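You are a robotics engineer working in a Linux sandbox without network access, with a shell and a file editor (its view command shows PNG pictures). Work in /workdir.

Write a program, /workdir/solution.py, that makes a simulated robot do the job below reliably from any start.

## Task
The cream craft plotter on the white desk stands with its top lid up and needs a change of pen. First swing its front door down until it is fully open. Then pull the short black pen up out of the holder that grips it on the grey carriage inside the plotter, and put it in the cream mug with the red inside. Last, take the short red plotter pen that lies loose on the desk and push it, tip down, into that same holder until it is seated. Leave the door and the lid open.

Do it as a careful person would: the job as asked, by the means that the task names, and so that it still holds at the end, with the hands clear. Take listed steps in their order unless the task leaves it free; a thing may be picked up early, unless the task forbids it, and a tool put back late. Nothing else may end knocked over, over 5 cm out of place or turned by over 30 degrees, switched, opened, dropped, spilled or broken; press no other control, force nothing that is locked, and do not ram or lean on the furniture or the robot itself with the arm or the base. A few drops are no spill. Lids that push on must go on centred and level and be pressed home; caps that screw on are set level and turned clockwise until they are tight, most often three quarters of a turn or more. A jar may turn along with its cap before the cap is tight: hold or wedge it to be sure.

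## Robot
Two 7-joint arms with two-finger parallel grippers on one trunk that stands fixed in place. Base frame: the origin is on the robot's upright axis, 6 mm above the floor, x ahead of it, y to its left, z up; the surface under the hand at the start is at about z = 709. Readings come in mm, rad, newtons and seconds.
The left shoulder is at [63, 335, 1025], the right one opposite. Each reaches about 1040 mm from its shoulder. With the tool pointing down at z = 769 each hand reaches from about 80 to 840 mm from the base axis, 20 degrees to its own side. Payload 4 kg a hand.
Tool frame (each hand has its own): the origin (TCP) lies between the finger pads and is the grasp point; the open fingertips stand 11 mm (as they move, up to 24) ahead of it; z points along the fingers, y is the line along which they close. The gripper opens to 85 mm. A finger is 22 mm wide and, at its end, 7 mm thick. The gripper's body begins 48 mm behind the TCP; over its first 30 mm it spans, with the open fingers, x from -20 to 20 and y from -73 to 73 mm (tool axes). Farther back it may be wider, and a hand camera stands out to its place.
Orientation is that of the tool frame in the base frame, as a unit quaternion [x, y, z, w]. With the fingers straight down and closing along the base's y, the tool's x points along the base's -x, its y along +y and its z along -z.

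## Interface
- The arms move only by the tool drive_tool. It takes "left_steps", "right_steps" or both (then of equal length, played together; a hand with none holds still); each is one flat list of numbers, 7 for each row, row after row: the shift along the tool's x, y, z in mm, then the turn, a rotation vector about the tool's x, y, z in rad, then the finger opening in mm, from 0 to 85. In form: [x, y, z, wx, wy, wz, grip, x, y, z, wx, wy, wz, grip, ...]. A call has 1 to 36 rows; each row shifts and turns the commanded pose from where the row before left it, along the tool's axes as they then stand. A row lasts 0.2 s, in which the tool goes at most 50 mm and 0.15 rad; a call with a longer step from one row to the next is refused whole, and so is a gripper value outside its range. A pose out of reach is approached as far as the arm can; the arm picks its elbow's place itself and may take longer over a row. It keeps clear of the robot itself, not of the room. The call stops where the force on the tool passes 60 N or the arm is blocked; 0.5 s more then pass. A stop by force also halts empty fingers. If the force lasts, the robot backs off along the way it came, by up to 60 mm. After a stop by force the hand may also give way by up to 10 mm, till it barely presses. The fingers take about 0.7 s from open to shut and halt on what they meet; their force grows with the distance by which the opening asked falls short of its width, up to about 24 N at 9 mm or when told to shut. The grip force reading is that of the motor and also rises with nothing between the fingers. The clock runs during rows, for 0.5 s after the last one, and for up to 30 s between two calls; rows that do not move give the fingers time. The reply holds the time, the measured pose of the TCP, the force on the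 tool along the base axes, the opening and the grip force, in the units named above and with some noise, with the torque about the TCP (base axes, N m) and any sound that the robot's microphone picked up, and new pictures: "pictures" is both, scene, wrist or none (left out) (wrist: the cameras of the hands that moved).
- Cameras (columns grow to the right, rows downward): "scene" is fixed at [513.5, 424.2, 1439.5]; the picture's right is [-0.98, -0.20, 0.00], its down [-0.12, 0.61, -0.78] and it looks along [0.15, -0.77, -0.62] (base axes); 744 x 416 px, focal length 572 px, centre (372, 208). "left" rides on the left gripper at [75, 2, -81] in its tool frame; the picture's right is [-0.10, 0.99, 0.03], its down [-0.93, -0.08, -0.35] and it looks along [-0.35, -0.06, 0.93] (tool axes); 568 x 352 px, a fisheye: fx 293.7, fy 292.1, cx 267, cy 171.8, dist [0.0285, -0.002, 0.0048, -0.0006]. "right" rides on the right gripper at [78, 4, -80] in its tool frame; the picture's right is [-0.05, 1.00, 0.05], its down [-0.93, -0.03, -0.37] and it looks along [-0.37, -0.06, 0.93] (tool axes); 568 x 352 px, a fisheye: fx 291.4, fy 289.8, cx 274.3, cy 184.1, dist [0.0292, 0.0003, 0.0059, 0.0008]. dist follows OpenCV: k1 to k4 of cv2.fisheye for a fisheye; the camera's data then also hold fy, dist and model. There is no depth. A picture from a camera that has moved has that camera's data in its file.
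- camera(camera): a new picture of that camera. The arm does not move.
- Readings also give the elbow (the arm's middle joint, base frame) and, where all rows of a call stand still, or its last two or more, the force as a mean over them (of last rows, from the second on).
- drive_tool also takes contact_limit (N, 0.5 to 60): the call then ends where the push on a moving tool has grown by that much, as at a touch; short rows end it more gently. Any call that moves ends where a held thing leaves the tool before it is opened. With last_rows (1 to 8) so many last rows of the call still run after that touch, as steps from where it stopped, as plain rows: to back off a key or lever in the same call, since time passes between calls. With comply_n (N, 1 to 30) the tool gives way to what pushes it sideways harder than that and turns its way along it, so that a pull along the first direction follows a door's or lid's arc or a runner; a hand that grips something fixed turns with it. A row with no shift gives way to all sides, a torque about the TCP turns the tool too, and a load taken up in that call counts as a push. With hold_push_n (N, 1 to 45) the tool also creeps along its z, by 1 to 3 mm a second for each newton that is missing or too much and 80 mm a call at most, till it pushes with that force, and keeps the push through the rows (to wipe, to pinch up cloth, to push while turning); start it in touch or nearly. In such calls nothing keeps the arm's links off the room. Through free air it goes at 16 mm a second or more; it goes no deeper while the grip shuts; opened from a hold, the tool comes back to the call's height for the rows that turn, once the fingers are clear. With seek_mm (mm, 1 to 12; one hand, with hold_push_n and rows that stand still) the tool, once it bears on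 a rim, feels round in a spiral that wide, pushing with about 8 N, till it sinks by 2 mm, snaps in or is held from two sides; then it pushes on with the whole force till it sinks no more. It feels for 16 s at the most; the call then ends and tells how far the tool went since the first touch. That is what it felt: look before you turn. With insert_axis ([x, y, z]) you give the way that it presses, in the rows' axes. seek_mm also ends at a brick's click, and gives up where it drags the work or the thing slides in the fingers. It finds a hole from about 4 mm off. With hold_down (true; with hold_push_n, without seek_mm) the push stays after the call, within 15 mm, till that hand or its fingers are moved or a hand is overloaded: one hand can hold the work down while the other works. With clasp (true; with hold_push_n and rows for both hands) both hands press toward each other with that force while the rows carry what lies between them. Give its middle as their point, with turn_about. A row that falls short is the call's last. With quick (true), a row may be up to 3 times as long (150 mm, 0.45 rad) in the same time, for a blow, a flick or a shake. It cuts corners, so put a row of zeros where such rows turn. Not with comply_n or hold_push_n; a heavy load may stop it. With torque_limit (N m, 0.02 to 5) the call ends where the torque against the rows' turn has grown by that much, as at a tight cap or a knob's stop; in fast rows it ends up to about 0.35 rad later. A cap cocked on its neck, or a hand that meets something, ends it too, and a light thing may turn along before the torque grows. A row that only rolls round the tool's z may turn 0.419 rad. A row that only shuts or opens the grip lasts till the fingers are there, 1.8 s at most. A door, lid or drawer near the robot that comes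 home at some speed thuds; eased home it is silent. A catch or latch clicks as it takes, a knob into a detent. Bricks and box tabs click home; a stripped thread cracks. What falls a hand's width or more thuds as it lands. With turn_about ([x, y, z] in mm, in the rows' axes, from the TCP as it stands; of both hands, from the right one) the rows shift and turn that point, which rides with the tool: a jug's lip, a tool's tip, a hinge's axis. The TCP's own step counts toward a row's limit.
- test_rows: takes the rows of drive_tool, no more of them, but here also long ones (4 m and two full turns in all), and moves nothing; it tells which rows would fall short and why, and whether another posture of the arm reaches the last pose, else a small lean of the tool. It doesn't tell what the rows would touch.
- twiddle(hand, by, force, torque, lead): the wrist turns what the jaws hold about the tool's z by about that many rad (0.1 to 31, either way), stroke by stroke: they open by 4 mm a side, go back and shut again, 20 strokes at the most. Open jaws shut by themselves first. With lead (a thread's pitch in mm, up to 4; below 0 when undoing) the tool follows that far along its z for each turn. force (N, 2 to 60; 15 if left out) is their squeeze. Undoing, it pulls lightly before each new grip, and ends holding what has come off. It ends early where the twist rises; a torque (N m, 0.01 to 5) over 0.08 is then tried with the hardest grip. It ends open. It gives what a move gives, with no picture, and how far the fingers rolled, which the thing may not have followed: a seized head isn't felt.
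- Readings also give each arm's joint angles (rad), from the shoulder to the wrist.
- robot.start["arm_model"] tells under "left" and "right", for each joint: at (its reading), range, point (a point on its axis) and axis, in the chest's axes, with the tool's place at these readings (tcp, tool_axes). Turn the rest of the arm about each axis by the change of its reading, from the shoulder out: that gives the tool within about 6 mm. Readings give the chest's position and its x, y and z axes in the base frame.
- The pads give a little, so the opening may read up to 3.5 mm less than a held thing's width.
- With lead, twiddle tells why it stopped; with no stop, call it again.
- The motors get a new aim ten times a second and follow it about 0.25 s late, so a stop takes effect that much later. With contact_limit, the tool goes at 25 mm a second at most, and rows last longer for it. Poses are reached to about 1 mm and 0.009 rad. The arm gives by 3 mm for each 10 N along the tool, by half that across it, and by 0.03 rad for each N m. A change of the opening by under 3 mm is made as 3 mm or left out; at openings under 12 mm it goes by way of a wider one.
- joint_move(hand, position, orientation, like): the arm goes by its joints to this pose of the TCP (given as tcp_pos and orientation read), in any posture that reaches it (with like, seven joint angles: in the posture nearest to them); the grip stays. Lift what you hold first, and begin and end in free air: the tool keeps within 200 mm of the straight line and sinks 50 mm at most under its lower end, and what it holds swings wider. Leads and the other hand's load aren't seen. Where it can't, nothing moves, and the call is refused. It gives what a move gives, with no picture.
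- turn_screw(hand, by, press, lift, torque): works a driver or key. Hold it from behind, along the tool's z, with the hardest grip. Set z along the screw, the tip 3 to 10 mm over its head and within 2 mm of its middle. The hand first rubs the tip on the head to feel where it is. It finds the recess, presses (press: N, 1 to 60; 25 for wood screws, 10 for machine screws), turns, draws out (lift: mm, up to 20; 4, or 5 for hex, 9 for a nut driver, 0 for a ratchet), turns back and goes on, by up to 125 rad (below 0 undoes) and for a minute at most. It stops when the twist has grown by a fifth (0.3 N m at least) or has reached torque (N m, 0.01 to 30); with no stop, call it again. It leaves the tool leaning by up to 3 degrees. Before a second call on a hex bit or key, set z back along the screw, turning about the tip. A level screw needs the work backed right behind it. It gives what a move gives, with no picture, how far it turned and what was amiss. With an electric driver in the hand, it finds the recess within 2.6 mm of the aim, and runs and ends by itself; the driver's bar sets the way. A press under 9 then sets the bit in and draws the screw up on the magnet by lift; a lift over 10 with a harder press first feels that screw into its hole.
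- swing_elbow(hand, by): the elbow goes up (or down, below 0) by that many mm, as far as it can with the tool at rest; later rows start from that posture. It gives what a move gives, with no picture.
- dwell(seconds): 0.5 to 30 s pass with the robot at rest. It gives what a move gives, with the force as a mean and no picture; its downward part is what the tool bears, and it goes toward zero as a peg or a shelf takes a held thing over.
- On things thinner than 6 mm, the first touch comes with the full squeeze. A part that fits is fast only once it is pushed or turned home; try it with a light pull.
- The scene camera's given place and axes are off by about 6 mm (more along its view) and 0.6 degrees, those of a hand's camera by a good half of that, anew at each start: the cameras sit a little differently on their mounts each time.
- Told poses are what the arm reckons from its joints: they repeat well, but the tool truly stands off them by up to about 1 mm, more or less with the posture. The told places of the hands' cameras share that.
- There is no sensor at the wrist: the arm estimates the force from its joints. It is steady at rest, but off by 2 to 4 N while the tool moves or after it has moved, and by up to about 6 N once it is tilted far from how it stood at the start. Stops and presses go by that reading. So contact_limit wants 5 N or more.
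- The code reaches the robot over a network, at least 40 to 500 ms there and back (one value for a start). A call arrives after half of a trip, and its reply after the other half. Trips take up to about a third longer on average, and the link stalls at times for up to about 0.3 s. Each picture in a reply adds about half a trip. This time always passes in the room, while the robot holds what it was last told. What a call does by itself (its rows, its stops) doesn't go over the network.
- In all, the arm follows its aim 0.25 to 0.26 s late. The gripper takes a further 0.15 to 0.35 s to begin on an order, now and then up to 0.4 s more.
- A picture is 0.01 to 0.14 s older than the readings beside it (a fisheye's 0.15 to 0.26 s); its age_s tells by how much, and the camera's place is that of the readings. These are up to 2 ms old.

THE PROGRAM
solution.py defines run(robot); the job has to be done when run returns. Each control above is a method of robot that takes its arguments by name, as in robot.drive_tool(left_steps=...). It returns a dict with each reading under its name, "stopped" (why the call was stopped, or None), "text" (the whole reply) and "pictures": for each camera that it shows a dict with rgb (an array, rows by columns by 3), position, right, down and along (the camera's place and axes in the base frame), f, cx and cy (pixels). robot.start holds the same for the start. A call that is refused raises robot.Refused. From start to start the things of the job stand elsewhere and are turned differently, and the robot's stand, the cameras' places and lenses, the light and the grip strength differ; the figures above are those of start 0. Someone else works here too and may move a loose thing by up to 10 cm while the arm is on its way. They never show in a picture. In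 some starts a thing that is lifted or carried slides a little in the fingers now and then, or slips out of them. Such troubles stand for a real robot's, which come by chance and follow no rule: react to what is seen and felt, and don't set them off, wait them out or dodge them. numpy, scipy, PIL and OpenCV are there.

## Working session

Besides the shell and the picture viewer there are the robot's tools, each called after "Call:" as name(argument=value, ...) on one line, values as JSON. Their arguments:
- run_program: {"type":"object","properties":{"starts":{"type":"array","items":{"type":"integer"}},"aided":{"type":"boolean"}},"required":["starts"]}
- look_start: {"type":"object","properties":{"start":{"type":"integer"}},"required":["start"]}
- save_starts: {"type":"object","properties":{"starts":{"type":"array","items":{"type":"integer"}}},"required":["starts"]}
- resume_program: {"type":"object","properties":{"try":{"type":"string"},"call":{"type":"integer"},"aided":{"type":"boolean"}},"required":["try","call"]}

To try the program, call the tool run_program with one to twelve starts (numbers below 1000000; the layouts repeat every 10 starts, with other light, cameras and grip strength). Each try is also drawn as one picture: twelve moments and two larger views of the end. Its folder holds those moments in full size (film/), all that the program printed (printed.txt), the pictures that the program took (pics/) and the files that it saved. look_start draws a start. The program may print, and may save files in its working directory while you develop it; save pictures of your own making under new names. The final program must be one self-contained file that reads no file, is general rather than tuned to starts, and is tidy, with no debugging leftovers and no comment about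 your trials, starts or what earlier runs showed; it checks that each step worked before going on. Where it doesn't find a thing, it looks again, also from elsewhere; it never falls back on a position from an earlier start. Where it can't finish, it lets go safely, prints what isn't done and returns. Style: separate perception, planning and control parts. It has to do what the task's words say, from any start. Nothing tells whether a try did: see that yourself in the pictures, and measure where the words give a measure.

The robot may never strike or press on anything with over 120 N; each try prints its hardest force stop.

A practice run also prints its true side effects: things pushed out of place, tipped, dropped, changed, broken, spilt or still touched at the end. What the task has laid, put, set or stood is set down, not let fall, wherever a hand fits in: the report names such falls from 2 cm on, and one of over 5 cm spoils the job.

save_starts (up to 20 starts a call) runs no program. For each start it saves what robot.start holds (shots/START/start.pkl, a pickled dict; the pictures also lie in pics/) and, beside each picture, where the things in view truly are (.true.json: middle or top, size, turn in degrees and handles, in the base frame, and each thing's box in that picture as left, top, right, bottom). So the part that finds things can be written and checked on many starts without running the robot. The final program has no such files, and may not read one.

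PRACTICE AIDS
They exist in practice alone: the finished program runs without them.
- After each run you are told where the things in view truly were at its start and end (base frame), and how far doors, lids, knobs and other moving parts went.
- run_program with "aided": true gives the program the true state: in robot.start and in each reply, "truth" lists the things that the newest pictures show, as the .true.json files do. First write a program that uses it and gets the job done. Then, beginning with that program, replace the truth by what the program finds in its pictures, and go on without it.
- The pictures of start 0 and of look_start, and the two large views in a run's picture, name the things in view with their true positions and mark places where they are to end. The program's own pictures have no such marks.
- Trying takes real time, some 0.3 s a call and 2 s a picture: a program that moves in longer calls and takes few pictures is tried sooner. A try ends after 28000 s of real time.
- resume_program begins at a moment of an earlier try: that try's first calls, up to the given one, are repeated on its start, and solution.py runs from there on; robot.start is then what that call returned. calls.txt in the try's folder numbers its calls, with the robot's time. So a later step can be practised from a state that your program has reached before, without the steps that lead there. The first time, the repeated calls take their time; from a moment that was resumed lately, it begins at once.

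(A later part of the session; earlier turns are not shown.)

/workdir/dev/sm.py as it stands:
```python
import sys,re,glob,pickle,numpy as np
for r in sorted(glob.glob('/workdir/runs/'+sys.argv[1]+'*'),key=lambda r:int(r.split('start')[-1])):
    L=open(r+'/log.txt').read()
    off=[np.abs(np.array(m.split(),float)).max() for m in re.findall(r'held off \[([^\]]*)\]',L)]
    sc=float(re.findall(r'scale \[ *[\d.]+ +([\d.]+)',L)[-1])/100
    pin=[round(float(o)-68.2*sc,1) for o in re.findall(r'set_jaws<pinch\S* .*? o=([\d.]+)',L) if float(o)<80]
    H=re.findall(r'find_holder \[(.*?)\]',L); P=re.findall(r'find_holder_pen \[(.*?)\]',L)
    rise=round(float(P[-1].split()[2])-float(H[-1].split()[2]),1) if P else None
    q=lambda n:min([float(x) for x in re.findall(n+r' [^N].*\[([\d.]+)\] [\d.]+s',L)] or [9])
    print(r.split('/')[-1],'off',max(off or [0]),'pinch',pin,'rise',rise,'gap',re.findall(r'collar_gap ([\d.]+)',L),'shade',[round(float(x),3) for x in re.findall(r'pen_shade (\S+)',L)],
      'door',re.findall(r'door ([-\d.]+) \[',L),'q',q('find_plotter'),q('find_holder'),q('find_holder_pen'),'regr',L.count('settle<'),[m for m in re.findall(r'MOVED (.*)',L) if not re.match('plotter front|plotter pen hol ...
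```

Call:
run_program(starts=[30,31,32,33,34,35,36,37,38,39], aided=true)

```text
start 30: the program ran to its end; ended at 310 s after 186 calls; force stops 0; side effects: none; picture: runs/022_start30/film.png
truly, at the start (base frame, mm): plotter front door middle [842.0, -26.0, 777.0], turned to 0.0 degrees (shut 0.0, open 88.0); plotter pen middle [889.0, -161.0, 779.0], turned -96.0 degrees; heart mug middle [592.0, -292.0, 757.0], turned 173.0 degrees; plotter pen middle [451.0, -326.0, 717.0], turned -10.0 degrees; pen holder top [889.0, -161.0, 738.0], turned -96.0 degrees; grid craft mat middle [688.0, 9.0, 710.0], turned -95.0 degrees; tablet cover middle [725.0, 337.0, 719.0], turned to -0.0 degrees (shut 0.0, open 150.0); tablet middle [725.0, 337.0, 713.0], turned -100.0 degrees; store flyer middle [342.0, -419.0, 709.0], its own corners [[367.0, -341.0, 709.0], [261.0, -437.0, 709.0], [316.0, -497.0, 709.0], [422.0, -401.0, 709.0]], 100% lying open
truly, at the end (base frame, mm): plotter front door middle [793.0, -21.0, 730.0], turned to 88.0 degrees (shut 0.0, open 88.0); plotter pen middle [613.0, -308.0, 722.0], turned 85.0 degrees; heart mug middle [592.0, -292.0, 757.0], turned 173.0 degrees; plotter pen middle [892.0, -160.0, 779.0], turned -47.0 degrees; pen holder top [893.0, -160.0, 738.0], turned -96.0 degrees; glasses case flap middle [373.0, -570.0, 749.0], turned to -0.0 degrees (shut 0.0, open 140.0); receipt middle [343.0, -447.0, 710.0], its own corners [[348.0, -391.0, 710.0], [293.0, -474.0, 710.0], [337.0, -503.0, 709.0], [393.0, -420.0, 709.0]], 100% lying open; store flyer middle [342.0, -419.0, 709.0], its own corners [[367.0, -341.0, 709.0], [261.0, -437.0, 709.0], [316.0, -497.0, 709.0], [422.0, -401.0, 709.0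]], 100% lying open; birthday coupon middle [364.0, -450.0, 710.0], its own corners [[370.0, -388.0, 710.0], [305.0, -473.0, 710.0], [358.0, -513.0, 709.0], [423.0, -428.0, 709.0]], 100% lying open; glasses case middle [374.0, -563.0, 729.0], turned -103.0 degrees; envelope middle [240.0, -577.0, 717.0], its own corners [[218.0, -493.0, 717.0], [172.0, -629.0, 717.0], [262.0, -660.0, 717.0], [308.0, -524.0, 717.0]], 100% lying open; padded mailer middle [236.0, -573.0, 713.0]
truly, parts that move: plotter front door turns from 0 (shut) to 88 (open) degrees: 0 at the start, 0 to 88 on the way, 88 at the end; tablet cover turns from 0 (shut) to 150 (open) degrees: -0 at the start, -0 to -0 on the way, -0 at the end; glasses case flap turns from 0 (shut) to 140 (open) degrees: -0 at the start, -0 to -0 on the way, -0 at the end; plotter power key slides from 0 (shut) to 2 (open) mm: -0 at the start, -0 to -0 on the way, -0 at the end; plotter lid turns from 0 (shut) to 92 (open) degrees: 92 at the start, 92 to 92 on the way, 92 at the end; plotter heart key slides from 0 (shut) to 2 (open) mm: -0 at the start, -0 to -0 on the way, -0 at the end; plotter pen holder slides from 0 (shut) to 9 (open) mm: -0 at the start, -0 to 8.6 on the way, -0 at the end; plotter slider slides from -33 (shut) to 33 (open) mm: 0 at the start, 0 to 3.6 on the way, 3.5 at the end
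The pen is changed.

start 31: the program ran to its end; ended at 298 s after 185 calls; force stops 0; side effects: none; picture: runs/022_start31/film.png
truly, at the start (base frame, mm): plotter front door middle [802.0, 55.0, 750.0], turned to 0.0 degrees (shut 0.0, open 88.0); plotter pen middle [851.0, -75.0, 752.0], turned -94.0 degrees; heart mug middle [549.0, -197.0, 733.0], turned -5.0 degrees; plotter pen middle [417.0, -311.0, 692.0], turned -14.0 degrees; pen holder top [851.0, -75.0, 712.0], turned -94.0 degrees; headphone cord middle [459.0, -342.0, 687.0]; headphones middle [573.0, -375.0, 698.0], turned -98.0 degrees; grid craft mat middle [652.0, 85.0, 686.0], turned -94.0 degrees; plotter star key middle [812.0, -179.0, 811.0], slid to -0.0 (shut 0.0, open 2.0); headphone jack plug middle [482.0, -426.0, 688.0], turned -99.0 degrees; birthday coupon middle [352.0, -368.0, 686.0], its own corners [[357.0, -307.0, 685.0], [295.0, -390.0, 686.0], [346.0, -429.0, 685.0], [409.0, -346.0, 685.0]], 100% lying open; plotter heart key middle [814.0, -158.0, 811.0], slid to -0.0 (shut 0.0, open 2.0); store flyer middle [328.0, -339.0, 685.0], its own corners [[351.0, -263.0, 685.0], [251.0, -359.0, 685.0], [305.0, -416.0, 685.0], [405.0, -320.0, 685.0]], 100% lying open; lamp head middle [841.0, -257.0, 1162.0], turned to 0.0 degrees (shut -20.0, open 35.0); plotter power key middle [815.0, -137.0, 811.0], slid to -0.0 (shut 0.0, open 2.0); receipt middle [330.0, -366.0, 686.0], its own corners [[334.0, -312.0, 686.0], [282.0, -394.0, 685.0], [326.0, -421.0, 685.0], [377.0, -339.0, 685.0]], 100% lying open
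truly, at the end (base frame, mm): plotter front door middle [755.0, 59.0, 705.0], turned to 88.0 degrees (shut 0.0, open 88.0); plotter pen middle [529.0, -195.0, 698.0], turned -157.0 degrees; heart mug middle [549.0, -197.0, 733.0], turned -5.0 degrees; plotter pen middle [855.0, -74.0, 752.0], turned 44.0 degrees; pen holder top [856.0, -75.0, 712.0], turned -94.0 degrees; glasses case flap middle [366.0, -483.0, 725.0], turned to -0.0 degrees (shut 0.0, open 140.0); glasses case middle [368.0, -476.0, 705.0], turned -100.0 degrees; candle lid middle [543.0, -547.0, 761.0], turned -156.0 degrees
truly, parts that move: plotter front door turns from 0 (shut) to 88 (open) degrees: 0 at the start, 0 to 88 on the way, 88 at the end; plotter star key slides from 0 (shut) to 2 (open) mm: -0 at the start, -0 to -0 on the way, -0 at the end; plotter heart key slides from 0 (shut) to 2 (open) mm: -0 at the start, -0 to -0 on the way, -0 at the end; lamp head turns from -20 (shut) to 35 (open) degrees: 0 at the start, 0 to 0 on the way, 0 at the end; plotter power key slides from 0 (shut) to 2 (open) mm: -0 at the start, -0 to -0 on the way, -0 at the end; glasses case flap turns from 0 (shut) to 140 (open) degrees: -0 at the start, -0 to -0 on the way, -0 at the end; tablet cover turns from 0 (shut) to 150 (open) degrees: -0 at the start, -0 to -0 on the way, -0 at the end; plotter lid turns from 0 (shut) to 92 (open) degrees: 92 at the start, 92 to 92 on the way, 92 at the end
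The pen is changed.

start 32: the program ran to its end; ended at 796 s after 481 calls; force stops 0; side effects: none; picture: runs/022_start32/film.png
truly, at the start (base frame, mm): plotter front door middle [822.0, 279.0, 797.0], turned to 0.0 degrees (shut 0.0, open 88.0); plotter pen middle [956.0, 220.0, 799.0], turned -49.0 degrees; heart mug middle [843.0, -91.0, 781.0], turned 43.0 degrees; plotter pen middle [821.0, -276.0, 736.0], turned 41.0 degrees; pen holder top [956.0, 220.0, 757.0], turned -49.0 degrees
truly, at the end (base frame, mm): plotter front door middle [784.0, 246.0, 749.0], turned to 88.0 degrees (shut 0.0, open 88.0); heart mug middle [843.0, -91.0, 781.0], turned 43.0 degrees; plotter pen middle [679.0, 131.0, 738.0], turned -10.0 degrees; pen holder top [943.0, 217.0, 757.0], turned -49.0 degrees; tablet cover middle [469.0, 445.0, 739.0], turned to -0.0 degrees (shut 0.0, open 150.0); padded floral pouch middle [332.0, 627.0, 758.0]; tablet middle [469.0, 445.0, 732.0], turned -53.0 degrees; spiral coloring book middle [333.0, 626.0, 738.0], turned -57.0 degrees; drawing pad middle [333.0, 623.0, 730.0], turned -56.0 degrees
truly, parts that move: plotter front door turns from 0 (shut) to 88 (open) degrees: 0 at the start, 0 to 88 on the way, 88 at the end; plotter power key slides from 0 (shut) to 2 (open) mm: -0 at the start, -0 to -0 on the way, -0 at the end; plotter lid turns from 0 (shut) to 92 (open) degrees: 92 at the start, 92 to 92 on the way, 92 at the end; plotter heart key slides from 0 (shut) to 2 (open) mm: -0 at the start, -0 to -0 on the way, -0 at the end; plotter pen holder slides from 0 (shut) to 9 (open) mm: -0 at the start, -0 to 8.8 on the way, -0 at the end; plotter slider slides from -34 (shut) to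 34 (open) mm: 0 at the start, -11.2 to 0 on the way, -11.2 at the end; plotter star key slides from 0 (shut) to 2 (open) mm: -0 at the start, -0 to -0 on the way, -0 at the end; plotter carriage slides from 0 (shut) to 283 (open) mm: 0 at the start, 0 to 6.1 on the way, 6.1 at the end
Trouble: the pen holder wasn't found.
Trouble: the red pen didn't go into the holder.
Trouble: the red pen didn't go into the holder.
Trouble: the red pen didn't go into the holder.
Trouble: the red pen didn't go into the holder.
Trouble: the pen holder wasn't found.
Trouble: the pen holder wasn't found.
Not done: putting the red pen in the holder, seating the red pen.

start 33: the program ran to its end; ended at 318 s after 191 calls; force stops 0; side effects: none; picture: runs/022_start33/film.png
truly, at the start (base frame, mm): plotter front door middle [796.0, 108.0, 790.0], turned to 0.0 degrees (shut 0.0, open 88.0); plotter pen middle [863.0, -20.0, 792.0], turned -88.0 degrees; heart mug middle [635.0, -191.0, 768.0], turned -132.0 degrees; plotter pen middle [446.0, -248.0, 730.0], turned 0.0 degrees; pen holder top [863.0, -20.0, 751.0], turned -88.0 degrees; headphone cord middle [501.0, -364.0, 724.0]; headphones middle [614.0, -362.0, 735.0], turned -92.0 degrees; store flyer middle [354.0, -357.0, 722.0], its own corners [[369.0, -276.0, 722.0], [277.0, -387.0, 722.0], [340.0, -439.0, 722.0], [431.0, -327.0, 722.0]], 100% lying open; birthday coupon middle [382.0, -386.0, 723.0], its own corners [[381.0, -322.0, 722.0], [326.0, -415.0, 723.0], [384.0, -449.0, 722.0], [439.0, -356.0, 722.0]], 100% lying open; padded floral pouch middle [633.0, 677.0, 752.0]; receipt middle [359.0, -385.0, 723.0], its own corners [[357.0, -328.0, 723.0], [313.0, -419.0, 722.0], [362.0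, -442.0, 722.0], [405.0, -351.0, 722.0]], 100% lying open; headphone jack plug middle [521.0, -458.0, 725.0], turned -108.0 degrees; spiral coloring book middle [633.0, 676.0, 732.0], turned -96.0 degrees; drawing pad middle [631.0, 674.0, 724.0], turned -95.0 degrees; glasses case flap middle [411.0, -500.0, 761.0], turned to -0.0 degrees (shut 0.0, open 140.0); candle lid middle [602.0, -545.0, 799.0], turned -150.0 degrees
truly, at the end (base frame, mm): plotter front door middle [747.0, 106.0, 743.0], turned to 88.0 degrees (shut 0.0, open 88.0); heart mug middle [635.0, -191.0, 768.0], turned -132.0 degrees; plotter pen middle [864.0, -19.0, 792.0], turned -89.0 degrees; pen holder top [865.0, -20.0, 751.0], turned -88.0 degrees; glasses case flap middle [411.0, -500.0, 761.0], turned to -0.0 degrees (shut 0.0, open 140.0); glasses case middle [412.0, -493.0, 742.0], turned -94.0 degrees; receipt middle [359.0, -385.0, 723.0], its own corners [[357.0, -328.0, 723.0], [313.0, -419.0, 722.0], [362.0, -442.0, 722.0], [405.0, -351.0, 722.0]], 100% lying open; birthday coupon middle [382.0, -386.0, 723.0], its own corners [[381.0, -322.0, 722.0], [326.0, -415.0, 723.0], [384.0, -449.0, 722.0], [439.0, -356.0, 722.0]], 100% lying open; envelope middle [276.0, -529.0, 730.0], its own corners [[242.0, -449.0, 730.0], [216.0, -591.0, 730.0], [310.0, -608.0, 730.0], [336.0, -467.0, 730.0]], 100% lying open; store flyer middle [354.0, -357.0, 722.0], its own corners [[369.0, -276.0, 722.0], [277.0, -387.0, 722.0], [340.0, -439.0, 722.0], [431.0, -327.0, 722.0]], 100% lying open; padded mailer middle [271.0, -526.0, 726.0]; gift tag middle [380.0, -584.0, 722.0], turned -98.0 degrees; candle lid middle [602.0, -545.0, 799.0], turned -150.0 degrees; headphone cord middle [501.0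, -364.0, 724.0]; headphone jack plug middle [521.0, -458.0, 725.0], turned -108.0 degrees
truly, parts that move: plotter front door turns from 0 (shut) to 88 (open) degrees: 0 at the start, 0 to 88 on the way, 88 at the end; glasses case flap turns from 0 (shut) to 140 (open) degrees: -0 at the start, -0 to -0 on the way, -0 at the end; tablet cover turns from 0 (shut) to 150 (open) degrees: -0 at the start, -0 to -0 on the way, -0 at the end; plotter power key slides from 0 (shut) to 2 (open) mm: -0 at the start, -0 to -0 on the way, -0 at the end; plotter heart key slides from 0 (shut) to 2 (open) mm: -0 at the start, -0 to -0 on the way, -0 at the end; plotter pen holder slides from 0 (shut) to 9 (open) mm: -0 at the start, -0 to 8.6 on the way, -0 at the end; plotter slider slides from -34 (shut) to 34 (open) mm: 0 at the start, 0 to 3.5 on the way, 2.2 at the end; plotter lid turns from 0 (shut) to 92 (open) degrees: 92 at the start, 92 to 92 on the way, 92 at the end
The pen is changed.

start 34: the program ran to its end; ended at 249 s after 169 calls; force stops 0; side effects: none; picture: runs/022_start34/film.png
truly, at the start (base frame, mm): plotter front door middle [897.0, 71.0, 776.0], turned to 0.0 degrees (shut 0.0, open 88.0); plotter pen middle [951.0, -61.0, 778.0], turned -93.0 degrees; heart mug middle [725.0, -190.0, 760.0], turned 153.0 degrees; plotter pen middle [515.0, -245.0, 716.0], turned 0.0 degrees; pen holder top [951.0, -61.0, 737.0], turned -93.0 degrees; store flyer middle [419.0, -343.0, 709.0], its own corners [[441.0, -264.0, 709.0], [340.0, -364.0, 709.0], [397.0, -421.0, 709.0], [497.0, -321.0, 709.0]], 100% lying open; birthday coupon middle [444.0, -371.0, 710.0], its own corners [[448.0, -308.0, 709.0], [386.0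, -394.0, 710.0], [440.0, -433.0, 709.0], [502.0, -347.0, 709.0]], 100% lying open; receipt middle [421.0, -370.0, 709.0], its own corners [[424.0, -314.0, 709.0], [372.0, -399.0, 709.0], [418.0, -427.0, 709.0], [469.0, -342.0, 709.0]], 100% lying open; headphone cord middle [562.0, -364.0, 710.0]; glasses case flap middle [461.0, -489.0, 750.0], turned to -0.0 degrees (shut 0.0, open 140.0); headphones middle [672.0, -375.0, 722.0], turned -97.0 degrees; glasses case middle [462.0, -482.0, 730.0], turned -99.0 degrees; headphone jack plug middle [573.0, -458.0, 711.0], turned -113.0 degrees; mint box middle [565.0, -507.0, 714.0], turned -61.0 degrees; candle lid middle [643.0, -552.0, 785.0], turned -155.0 degrees; envelope middle [325.0, -504.0, 717.0], its own corners [[299.0, -422.0, 717.0], [260.0, -559.0, 716.0], [351.0, -585.0, 717.0], [390.0, -449.0, 717.0]], 100% lying open
truly, at the end (base frame, mm): plotter front door middle [849.0, 73.0, 729.0], turned to 88.0 degrees (shut 0.0, open 88.0); heart mug middle [725.0, -190.0, 760.0], turned 153.0 degrees; plotter pen middle [953.0, -61.0, 778.0], turned -96.0 degrees; pen holder top [953.0, -61.0, 737.0], turned -93.0 degrees; glasses case flap middle [461.0, -489.0, 750.0], turned to -0.0 degrees (shut 0.0, open 140.0); envelope middle [325.0, -504.0, 717.0], its own corners [[299.0, -422.0, 717.0], [260.0, -559.0, 716.0], [351.0, -585.0, 717.0], [390.0, -449.0, 717.0]], 100% lying open; padded mailer middle [321.0, -501.0, 712.0]; glasses case middle [462.0, -482.0, 730.0], turned -99.0 degrees; receipt middle [421.0, -370.0, 709.0], its own corners [[424.0, -314.0, 709.0], [372.0, -399.0, 709.0], [418.0, -427.0, 709.0], [469.0, -342.0, 709.0]], 100% lying open; store flyer middle [419.0, -343.0, 709.0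], its own corners [[441.0, -264.0, 709.0], [340.0, -364.0, 709.0], [397.0, -421.0, 709.0], [497.0, -321.0, 709.0]], 100% lying open; birthday coupon middle [444.0, -371.0, 710.0], its own corners [[448.0, -308.0, 709.0], [386.0, -394.0, 710.0], [440.0, -433.0, 709.0], [502.0, -347.0, 709.0]], 100% lying open
truly, parts that move: plotter front door turns from 0 (shut) to 88 (open) degrees: 0 at the start, 0 to 88 on the way, 88 at the end; glasses case flap turns from 0 (shut) to 140 (open) degrees: -0 at the start, -0 to -0 on the way, -0 at the end; plotter lid turns from 0 (shut) to 92 (open) degrees: 92 at the start, 92 to 92 on the way, 92 at the end; plotter power key slides from 0 (shut) to 2 (open) mm: -0 at the start, -0 to -0 on the way, -0 at the end; plotter pen holder slides from 0 (shut) to 9 (open) mm: -0 at the start, -0 to 7.6 on the way, 0 at the end; plotter heart key slides from 0 (shut) to 2 (open) mm: -0 at the start, -0 to -0 on the way, -0 at the end; plotter slider slides from -33 (shut) to 33 (open) mm: 0 at the start, -0.2 to 2.2 on the way, 2.2 at the end; plotter star key slides from 0 (shut) to 2 (open) mm: -0 at the start, -0 to -0 on the way, -0 at the end
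The pen is changed.

start 35: the program ran to its end; ended at 290 s after 201 calls; force stops 0; side effects: none; picture: runs/022_start35/film.png
truly, at the start (base frame, mm): plotter front door middle [912.0, 165.0, 782.0], turned to 0.0 degrees (shut 0.0, open 88.0); plotter pen middle [984.0, 40.0, 784.0], turned -85.0 degrees; heart mug middle [703.0, -121.0, 760.0], turned -13.0 degrees; plotter pen middle [577.0, -205.0, 722.0], turned -1.0 degrees; pen holder top [984.0, 40.0, 743.0], turned -85.0 degrees; store flyer middle [490.0, -317.0, 714.0], its own corners [[501.0, -235.0, 714.0], [414.0, -349.0, 714.0], [478.0, -399.0, 714.0], [566.0, -284.0, 714.0]], 100% lying open; receipt middle [496.0, -344.0, 715.0], its own corners [[491.0, -287.0, 715.0], [451.0, -380.0, 715.0], [500.0, -401.0, 714.0], [540.0, -308.0, 714.0]], 100% lying open; birthday coupon middle [519.0, -344.0, 715.0], its own corners [[515.0, -281.0, 715.0], [464.0, -375.0, 715.0], [523.0, -407.0, 714.0], [574.0, -313.0, 714.0]], 100% lying open; headphone cord middle [636.0, -318.0, 716.0]
truly, at the end (base frame, mm): plotter front door middle [863.0, 161.0, 735.0], turned to 88.0 degrees (shut 0.0, open 88.0); heart mug middle [703.0, -121.0, 760.0], turned -13.0 degrees; plotter pen middle [984.0, 40.0, 784.0], turned -87.0 degrees; pen holder top [985.0, 40.0, 743.0], turned -85.0 degrees; envelope middle [418.0, -491.0, 722.0], its own corners [[381.0, -413.0, 722.0], [360.0, -555.0, 722.0], [455.0, -569.0, 722.0], [476.0, -427.0, 722.0]], 100% lying open; padded mailer middle [413.0, -489.0, 718.0]; glasses case flap middle [552.0, -457.0, 754.0], turned to -0.0 degrees (shut 0.0, open 140.0)
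truly, parts that move: plotter front door turns from 0 (shut) to 88 (open) degrees: 0 at the start, 0 to 88 on the way, 88 at the end; glasses case flap turns from 0 (shut) to 140 (open) degrees: -0 at the start, -0 to -0 on the way, -0 at the end; plotter power key slides from 0 (shut) to 2 (open) mm: -0 at the start, -0 to -0 on the way, -0 at the end; plotter lid turns from 0 (shut) to 92 (open) degrees: 92 at the start, 92 to 92 on the way, 92 at the end; plotter heart key slides from 0 (shut) to 2 (open) mm: -0 at the start, -0 to -0 on the way, -0 at the end; plotter pen holder slides from 0 (shut) to 9 (open) mm: -0 at the start, -0 to 8.6 on the way, 0.1 at the end; plotter slider slides from -34 (shut) to 34 (open) mm: 0 at the start, -1.2 to 1 on the way, 0.8 at the end; plotter star key slides from 0 (shut) to 2 (open) mm: -0 at the start, -0 to -0 on the way, -0 at the end
The pen is changed.

start 36: the program ran to its end; ended at 356 s after 229 calls; force stops 0; side effects: none; picture: runs/022_start36/film.png
truly, at the start (base frame, mm): plotter front door middle [857.0, 232.0, 775.0], turned to 0.0 degrees (shut 0.0, open 88.0); plotter pen middle [989.0, 180.0, 777.0], turned -47.0 degrees; heart mug middle [877.0, -131.0, 759.0], turned -135.0 degrees; plotter pen middle [826.0, -259.0, 716.0], turned 47.0 degrees; tablet cover middle [508.0, 380.0, 718.0], turned to -0.0 degrees (shut 0.0, open 150.0); tablet middle [508.0, 380.0, 712.0], turned -51.0 degrees; stiff dust cover middle [598.0, 603.0, 857.0], turned -47.0 degrees; vinyl scraper card middle [759.0, 434.0, 814.0], turned -54.0 degrees; sewing machine middle [602.0, 623.0, 851.0], turned -47.0 degrees; weeding pick middle [784.0, 432.0, 831.0], turned -62.0 degrees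; padded floral pouch middle [368.0, 552.0, 737.0]
truly, at the end (base frame, mm): plotter front door middle [822.0, 199.0, 728.0], turned to 88.0 degrees (shut 0.0, open 88.0); plotter pen middle [900.0, -107.0, 722.0], turned 54.0 degrees; heart mug middle [877.0, -131.0, 759.0], turned -135.0 degrees; plotter pen middle [989.0, 180.0, 776.0], turned -60.0 degrees; pen holder top [989.0, 180.0, 735.0], turned -47.0 degrees; stiff dust cover middle [598.0, 603.0, 857.0], turned -47.0 degrees; padded floral pouch middle [368.0, 552.0, 737.0]; spiral coloring book middle [368.0, 551.0, 717.0], turned -55.0 degrees; drawing pad middle [368.0, 548.0, 710.0], turned -54.0 degrees; sewing machine middle [602.0, 623.0, 851.0], turned -47.0 degrees
truly, parts that move: plotter front door turns from 0 (shut) to 88 (open) degrees: 0 at the start, 0 to 88 on the way, 88 at the end; tablet cover turns from 0 (shut) to 150 (open) degrees: -0 at the start, -0 to -0 on the way, -0 at the end; plotter power key slides from 0 (shut) to 2 (open) mm: -0 at the start, -0 to -0 on the way, -0 at the end; plotter heart key slides from 0 (shut) to 2 (open) mm: -0 at the start, -0 to -0 on the way, -0 at the end; plotter pen holder slides from 0 (shut) to 9 (open) mm: -0 at the start, -0 to 8.5 on the way, 1 at the end; plotter lid turns from 0 (shut) to 92 (open) degrees: 92 at the start, 92 to 92 on the way, 92 at the end; plotter slider slides from -33 (shut) to 33 (open) mm: 0 at the start, -1 to 2 on the way, 0.2 at the end; plotter star key slides from 0 (shut) to 2 (open) mm: -0 at the start, -0 to -0 on the way, -0 at the end
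The pen is changed.

start 37: the program ran to its end; ended at 544 s after 348 calls; force stops 0; side effects: none; picture: runs/022_start37/film.png
truly, at the start (base frame, mm): plotter front door middle [809.0, 187.0, 772.0], turned to 0.0 degrees (shut 0.0, open 88.0); plotter pen middle [883.0, 66.0, 774.0], turned -84.0 degrees; heart mug middle [611.0, -120.0, 756.0], turned 12.0 degrees; plotter pen middle [501.0, -255.0, 713.0], turned 6.0 degrees; pen holder top [883.0, 66.0, 733.0], turned -84.0 degrees; headphone cord middle [549.0, -297.0, 707.0]; headphones middle [657.0, -288.0, 717.0], turned -88.0 degrees; store flyer middle [404.0, -299.0, 705.0], its own corners [[413.0, -217.0, 705.0], [329.0, -333.0, 705.0], [395.0, -380.0, 705.0], [478.0, -265.0, 705.0]], 100% lying open; birthday coupon middle [433.0, -325.0, 706.0], its own corners [[428.0, -263.0, 705.0], [380.0, -357.0, 706.0], [439.0, -387.0, 705.0], [487.0, -293.0, 705.0]], 100% lying open; receipt middle [410.0, -326.0, 706.0], its own corners [[404.0, -270.0, 706.0], [367.0, -362.0, 705.0], [417.0, -382.0, 705.0], [454.0, -289.0, 705.0]], 100% lying open; headphone jack plug middle [575.0, -387.0, 708.0], turned -104.0 degrees; glasses case flap middle [469.0, -436.0, 744.0], turned to -0.0 degrees (shut 0.0, open 140.0); plotter star key middle [863.0, -47.0, 835.0], slid to -0.0 (shut 0.0, open 2.0); glasses case middle [469.0, -429.0, 725.0], turned -90.0 degrees; plotter heart key middle [860.0, -25.0, 835.0], slid to -0.0 (shut 0.0, open 2.0); candle lid middle [659.0, -468.0, 782.0], turned -146.0 degrees
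truly, at the end (base frame, mm): plotter front door middle [761.0, 182.0, 725.0], turned to 88.0 degrees (shut 0.0, open 88.0); plotter pen middle [613.0, 146.0, 715.0], turned -50.0 degrees; heart mug middle [611.0, -120.0, 756.0], turned 12.0 degrees; plotter pen middle [501.0, -255.0, 713.0], turned 6.0 degrees; pen holder top [883.0, 66.0, 733.0], turned -84.0 degrees; glasses case flap middle [469.0, -436.0, 744.0], turned to -0.0 degrees (shut 0.0, open 140.0); envelope middle [338.0, -473.0, 713.0], its own corners [[299.0, -396.0, 713.0], [282.0, -538.0, 713.0], [376.0, -549.0, 713.0], [393.0, -408.0, 713.0]], 100% lying open; padded mailer middle [333.0, -470.0, 709.0]; glasses case middle [469.0, -429.0, 725.0], turned -90.0 degrees; receipt middle [410.0, -326.0, 706.0], its own corners [[404.0, -270.0, 706.0], [367.0, -362.0, 705.0], [417.0, -382.0, 705.0], [454.0, -289.0, 705.0]], 100% lying open; gift tag middle [444.0, -520.0, 705.0], turned -94.0 degrees
truly, parts that move: plotter front door turns from 0 (shut) to 88 (open) degrees: 0 at the start, 0 to 88 on the way, 88 at the end; glasses case flap turns from 0 (shut) to 140 (open) degrees: -0 at the start, -0 to -0 on the way, -0 at the end; plotter star key slides from 0 (shut) to 2 (open) mm: -0 at the start, -0 to -0 on the way, -0 at the end; plotter heart key slides from 0 (shut) to 2 (open) mm: -0 at the start, -0 to -0 on the way, -0 at the end; plotter power key slides from 0 (shut) to 2 (open) mm: -0 at the start, -0 to -0 on the way, -0 at the end; plotter pen holder slides from 0 (shut) to 9 (open) mm: -0 at the start, -0 to -0 on the way, -0 at the end; plotter lid turns from 0 (shut) to 92 (open) degrees: 92 at the start, 92 to 92 on the way, 92 at the end; plotter slider slides from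 -33 (shut) to 33 (open) mm: 0 at the start, -0.3 to 0 on the way, -0.3 at the end
Trouble: the pen doesn't get into the mug.
Trouble: no hand gets a good grip on the black pen.
Trouble: the black pen is no longer where it was.
Trouble: the black pen is no longer where it was.
Trouble: the black pen is no longer where it was.
Trouble: the black pen is no longer where it was.
Not done: putting the black pen in the mug, putting the red pen in the holder, seating the red pen.

start 38: the program ran to its end; ended at 350 s after 246 calls; force stops 0; side effects: none; picture: runs/022_start38/film.png
truly, at the start (base frame, mm): plotter front door middle [839.0, 161.0, 775.0], turned to 0.0 degrees (shut 0.0, open 88.0); plotter pen middle [915.0, 41.0, 777.0], turned -83.0 degrees; heart mug middle [646.0, -144.0, 757.0], turned 165.0 degrees; plotter pen middle [538.0, -282.0, 716.0], turned 7.0 degrees; pen holder top [915.0, 41.0, 736.0], turned -83.0 degrees; store flyer middle [444.0, -328.0, 709.0], its own corners [[452.0, -247.0, 708.0], [371.0, -363.0, 708.0], [436.0, -409.0, 708.0], [517.0, -293.0, 708.0]], 100% lying open; receipt middle [451.0, -354.0, 709.0], its own corners [[444.0, -299.0, 709.0], [409.0, -391.0, 709.0], [458.0, -410.0, 708.0], [493.0, -318.0, 709.0]], 100% lying open; birthday coupon middle [474.0, -356.0, 711.0], its own corners [[468.0, -294.0, 709.0], [422.0, -389.0, 710.0], [481.0, -418.0, 714.0], [527.0, -323.0, 708.0]], 100% lying open; headphone cord middle [588.0, -323.0, 710.0]; glasses case flap middle [511.0, -467.0, 752.0], turned to -0.0 degrees (shut 0.0, open 140.0); headphones middle [695.0, -315.0, 721.0], turned -87.0 degrees
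truly, at the end (base frame, mm): plotter front door middle [792.0, 155.0, 729.0], turned to 88.0 degrees (shut 0.0, open 88.0); heart mug middle [646.0, -144.0, 757.0], turned 165.0 degrees; plotter pen middle [915.0, 42.0, 777.0], turned 12.0 degrees; pen holder top [916.0, 41.0, 736.0], turned -83.0 degrees; glasses case flap middle [511.0, -467.0, 752.0], turned to -0.0 degrees (shut 0.0, open 140.0); envelope middle [381.0, -501.0, 716.0], its own corners [[341.0, -426.0, 716.0], [326.0, -567.0, 716.0], [420.0, -577.0, 716.0], [435.0, -436.0, 716.0]], 100% lying open; padded mailer middle [374.0, -501.0, 712.0]; receipt middle [451.0, -354.0, 709.0], its own corners [[444.0, -299.0, 709.0], [409.0, -391.0, 709.0], [458.0, -410.0, 708.0], [493.0, -318.0, 709.0]], 100% lying open; glasses case middle [511.0, -458.0, 731.0], turned -90.0 degrees
truly, parts that move: plotter front door turns from 0 (shut) to 88 (open) degrees: 0 at the start, 0 to 88 on the way, 88 at the end; glasses case flap turns from 0 (shut) to 140 (open) degrees: -0 at the start, -0 to -0 on the way, -0 at the end; plotter lid turns from 0 (shut) to 92 (open) degrees: 92 at the start, 92 to 92 on the way, 92 at the end; plotter power key slides from 0 (shut) to 2 (open) mm: -0 at the start, -0 to -0 on the way, -0 at the end; plotter heart key slides from 0 (shut) to 2 (open) mm: -0 at the start, -0 to -0 on the way, -0 at the end; plotter pen holder slides from 0 (shut) to 8 (open) mm: -0 at the start, -0 to 8.5 on the way, -0 at the end; plotter slider slides from -33 (shut) to 33 (open) mm: 0 at the start, -1.4 to 1.6 on the way, 1.6 at the end; plotter star key slides from 0 (shut) to 2 (open) mm: -0 at the start, -0 to -0 on the way, -0 at the end
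Trouble: the red pen in the holder wasn't found.
The pen is changed.

start 39: the program ran to its end; ended at 267 s after 191 calls; force stops 0; side effects: none; picture: runs/022_start39/film.png
truly, at the start (base frame, mm): plotter front door middle [843.0, 116.0, 797.0], turned to 0.0 degrees (shut 0.0, open 88.0); plotter pen middle [901.0, -19.0, 799.0], turned -92.0 degrees; heart mug middle [672.0, -140.0, 773.0], turned 169.0 degrees; plotter pen middle [463.0, -289.0, 735.0], turned -2.0 degrees; pen holder top [901.0, -19.0, 757.0], turned -92.0 degrees; store flyer middle [359.0, -320.0, 728.0], its own corners [[380.0, -238.0, 728.0], [278.0, -344.0, 728.0], [338.0, -401.0, 728.0], [439.0, -296.0, 728.0]], 100% lying open; birthday coupon middle [385.0, -345.0, 729.0], its own corners [[388.0, -281.0, 728.0], [326.0, -371.0, 728.0], [382.0, -410.0, 728.0], [445.0, -320.0, 728.0]], 100% lying open; receipt middle [362.0, -348.0, 728.0], its own corners [[364.0, -290.0, 728.0], [312.0, -379.0, 728.0], [360.0, -406.0, 728.0], [411.0, -318.0, 728.0]], 100% lying open; headphone cord middle [507.0, -339.0, 729.0]
truly, at the end (base frame, mm): plotter front door middle [793.0, 118.0, 749.0], turned to 88.0 degrees (shut 0.0, open 88.0); heart mug middle [672.0, -140.0, 773.0], turned 169.0 degrees; plotter pen middle [899.0, -18.0, 798.0], turned 11.0 degrees; pen holder top [900.0, -19.0, 756.0], turned -92.0 degrees; glasses case flap middle [405.0, -472.0, 772.0], turned to -0.0 degrees (shut 0.0, open 140.0); glasses case middle [406.0, -464.0, 751.0], turned -98.0 degrees; envelope middle [266.0, -488.0, 736.0], its own corners [[238.0, -404.0, 736.0], [200.0, -546.0, 736.0], [294.0, -571.0, 736.0], [332.0, -430.0, 736.0]], 100% lying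 open; padded mailer middle [261.0, -485.0, 731.0]; receipt middle [362.0, -348.0, 728.0], its own corners [[364.0, -290.0, 728.0], [312.0, -379.0, 728.0], [360.0, -406.0, 728.0], [411.0, -318.0, 728.0]], 100% lying open; birthday coupon middle [392.0, -347.0, 729.0], its own corners [[395.0, -283.0, 728.0], [333.0, -373.0, 729.0], [390.0, -411.0, 728.0], [451.0, -321.0, 728.0]], 100% lying open; store flyer middle [359.0, -320.0, 728.0], its own corners [[380.0, -238.0, 728.0], [278.0, -344.0, 728.0], [338.0, -401.0, 728.0], [439.0, -296.0, 728.0]], 100% lying open; gift tag middle [367.0, -552.0, 728.0], turned -102.0 degrees; candle lid middle [594.0, -530.0, 806.0], turned -154.0 degrees; mint box middle [513.0, -486.0, 733.0], turned -60.0 degrees; headphone jack plug middle [520.0, -435.0, 730.0], turned -112.0 degrees; headphone cord middle [507.0, -339.0, 729.0]
truly, parts that move: plotter front door turns from 0 (shut) to 88 (open) degrees: 0 at the start, 0 to 88 on the way, 88 at the end; glasses case flap turns from 0 (shut) to 140 (open) degrees: -0 at the start, -0 to -0 on the way, -0 at the end; plotter lid turns from 0 (shut) to 92 (open) degrees: 92 at the start, 92 to 92 on the way, 92 at the end; plotter power key slides from 0 (shut) to 2 (open) mm: -0 at the start, -0 to -0 on the way, -0 at the end; plotter heart key slides from 0 (shut) to 2 (open) mm: -0 at the start, -0 to -0 on the way, -0 at the end; plotter pen holder slides from 0 (shut) to 9 (open) mm: -0 at the start, -0 to 8.8 on the way, 0.7 at the end; plotter slider slides from -34 (shut) to 34 (open) mm: 0 at the start, -2.7 to 0.7 on the way, -0.7 at the end; plotter star key slides from 0 (shut) to 2 (open) mm: -0 at the start, -0 to -0 on the way, -0 at the end
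The pen is changed.
```

```bash
cd /workdir && ls && wc -l src/*.py && python3 dev/sm.py 022
```

```text
__pycache__
dev
pics
runs
shots
solution.py
src
start0
  155 src/p0_geometry.py
  270 src/p1_vision.py
  354 src/p2_things.py
  197 src/p3_planning.py
  235 src/p3b_plans.py
  165 src/p4_control.py
  466 src/p5_job.py
 1842 total
022_start30 off 1.9 pinch [-0.0] rise -1.3 gap ['14.75', '3.5'] shade [0.02, 0.09] door ['0.3', '89.5'] q 0.97 0.76 0.87 regr 0 []
022_start31 off 2.0 pinch [-0.9] rise -1.1 gap ['13.5', '3.0'] shade [0.057, 0.146] door ['-0.2', '89.7'] q 0.98 0.72 0.77 regr 0 ['birthday coupon [352.0, -368.0, 686.0] [357.0, -369.0, 686.0]']
022_start32 off 6.7 pinch [] rise 0.0 gap [] shade [-0.018, 0.257] door ['0.1', '91.1', '91.3', '91.2', '90.1', '89.9', '88.8', '90.2'] q 0.91 0.5 0.67 regr 9 []
022_start33 off 3.2 pinch [0.1] rise -0.9 gap ['8.5', '3.0'] shade [0.004, 0.241] door ['0.1', '89.0'] q 0.96 0.68 0.85 regr 1 []
022_start34 off 2.1 pinch [-0.5] rise -0.6 gap ['13.0', '3.0'] shade [-0.024, 0.253] door ['0.0', '88.5'] q 0.97 0.67 0.58 regr 0 []
022_start35 off 2.9 pinch [-0.4] rise -0.6 gap ['14.5', '3.0'] shade [0.067, 0.175] door ['0.2', '89.5'] q 0.96 0.7 0.68 regr 0 ['weeding pick [981.0, 369.0, 839.0] [982.0, 373.0, 835.0]']
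022_start36 off 1.8 pinch [0.1] rise -2.4 gap ['15.0', '2.25'] shade [-0.009, 0.234] door ['-0.2', '88.6'] q 0.98 0.79 0.84 regr 0 []
022_start37 off 3.8 pinch [] rise -1.5 gap [] shade [0.01] door ['-0.0', '89.2', '89.2', '88.4', '88.0', '88.2', '87.5'] q 0.93 0.65 0.78 regr 6 []
022_start38 off 3.5 pinch [-0.9, -0.2] rise -2.0 gap ['15.75', '3.75', '3.75'] shade [0.048, 0.12] door ['-0.6', '87.1', '86.6'] q 0.95 0.52 0.71 regr 2 []
022_start39 off 2.6 pinch [-1.7] rise -1.6 gap ['14.0', '3.25'] shade [0.078, 0.162] door ['-0.5', '88.1'] q 0.97 0.56 0.69 regr 0 ['birthday coupon [385.0, -345.0, 729.0] [392.0, -347.0, 729.0]']
```

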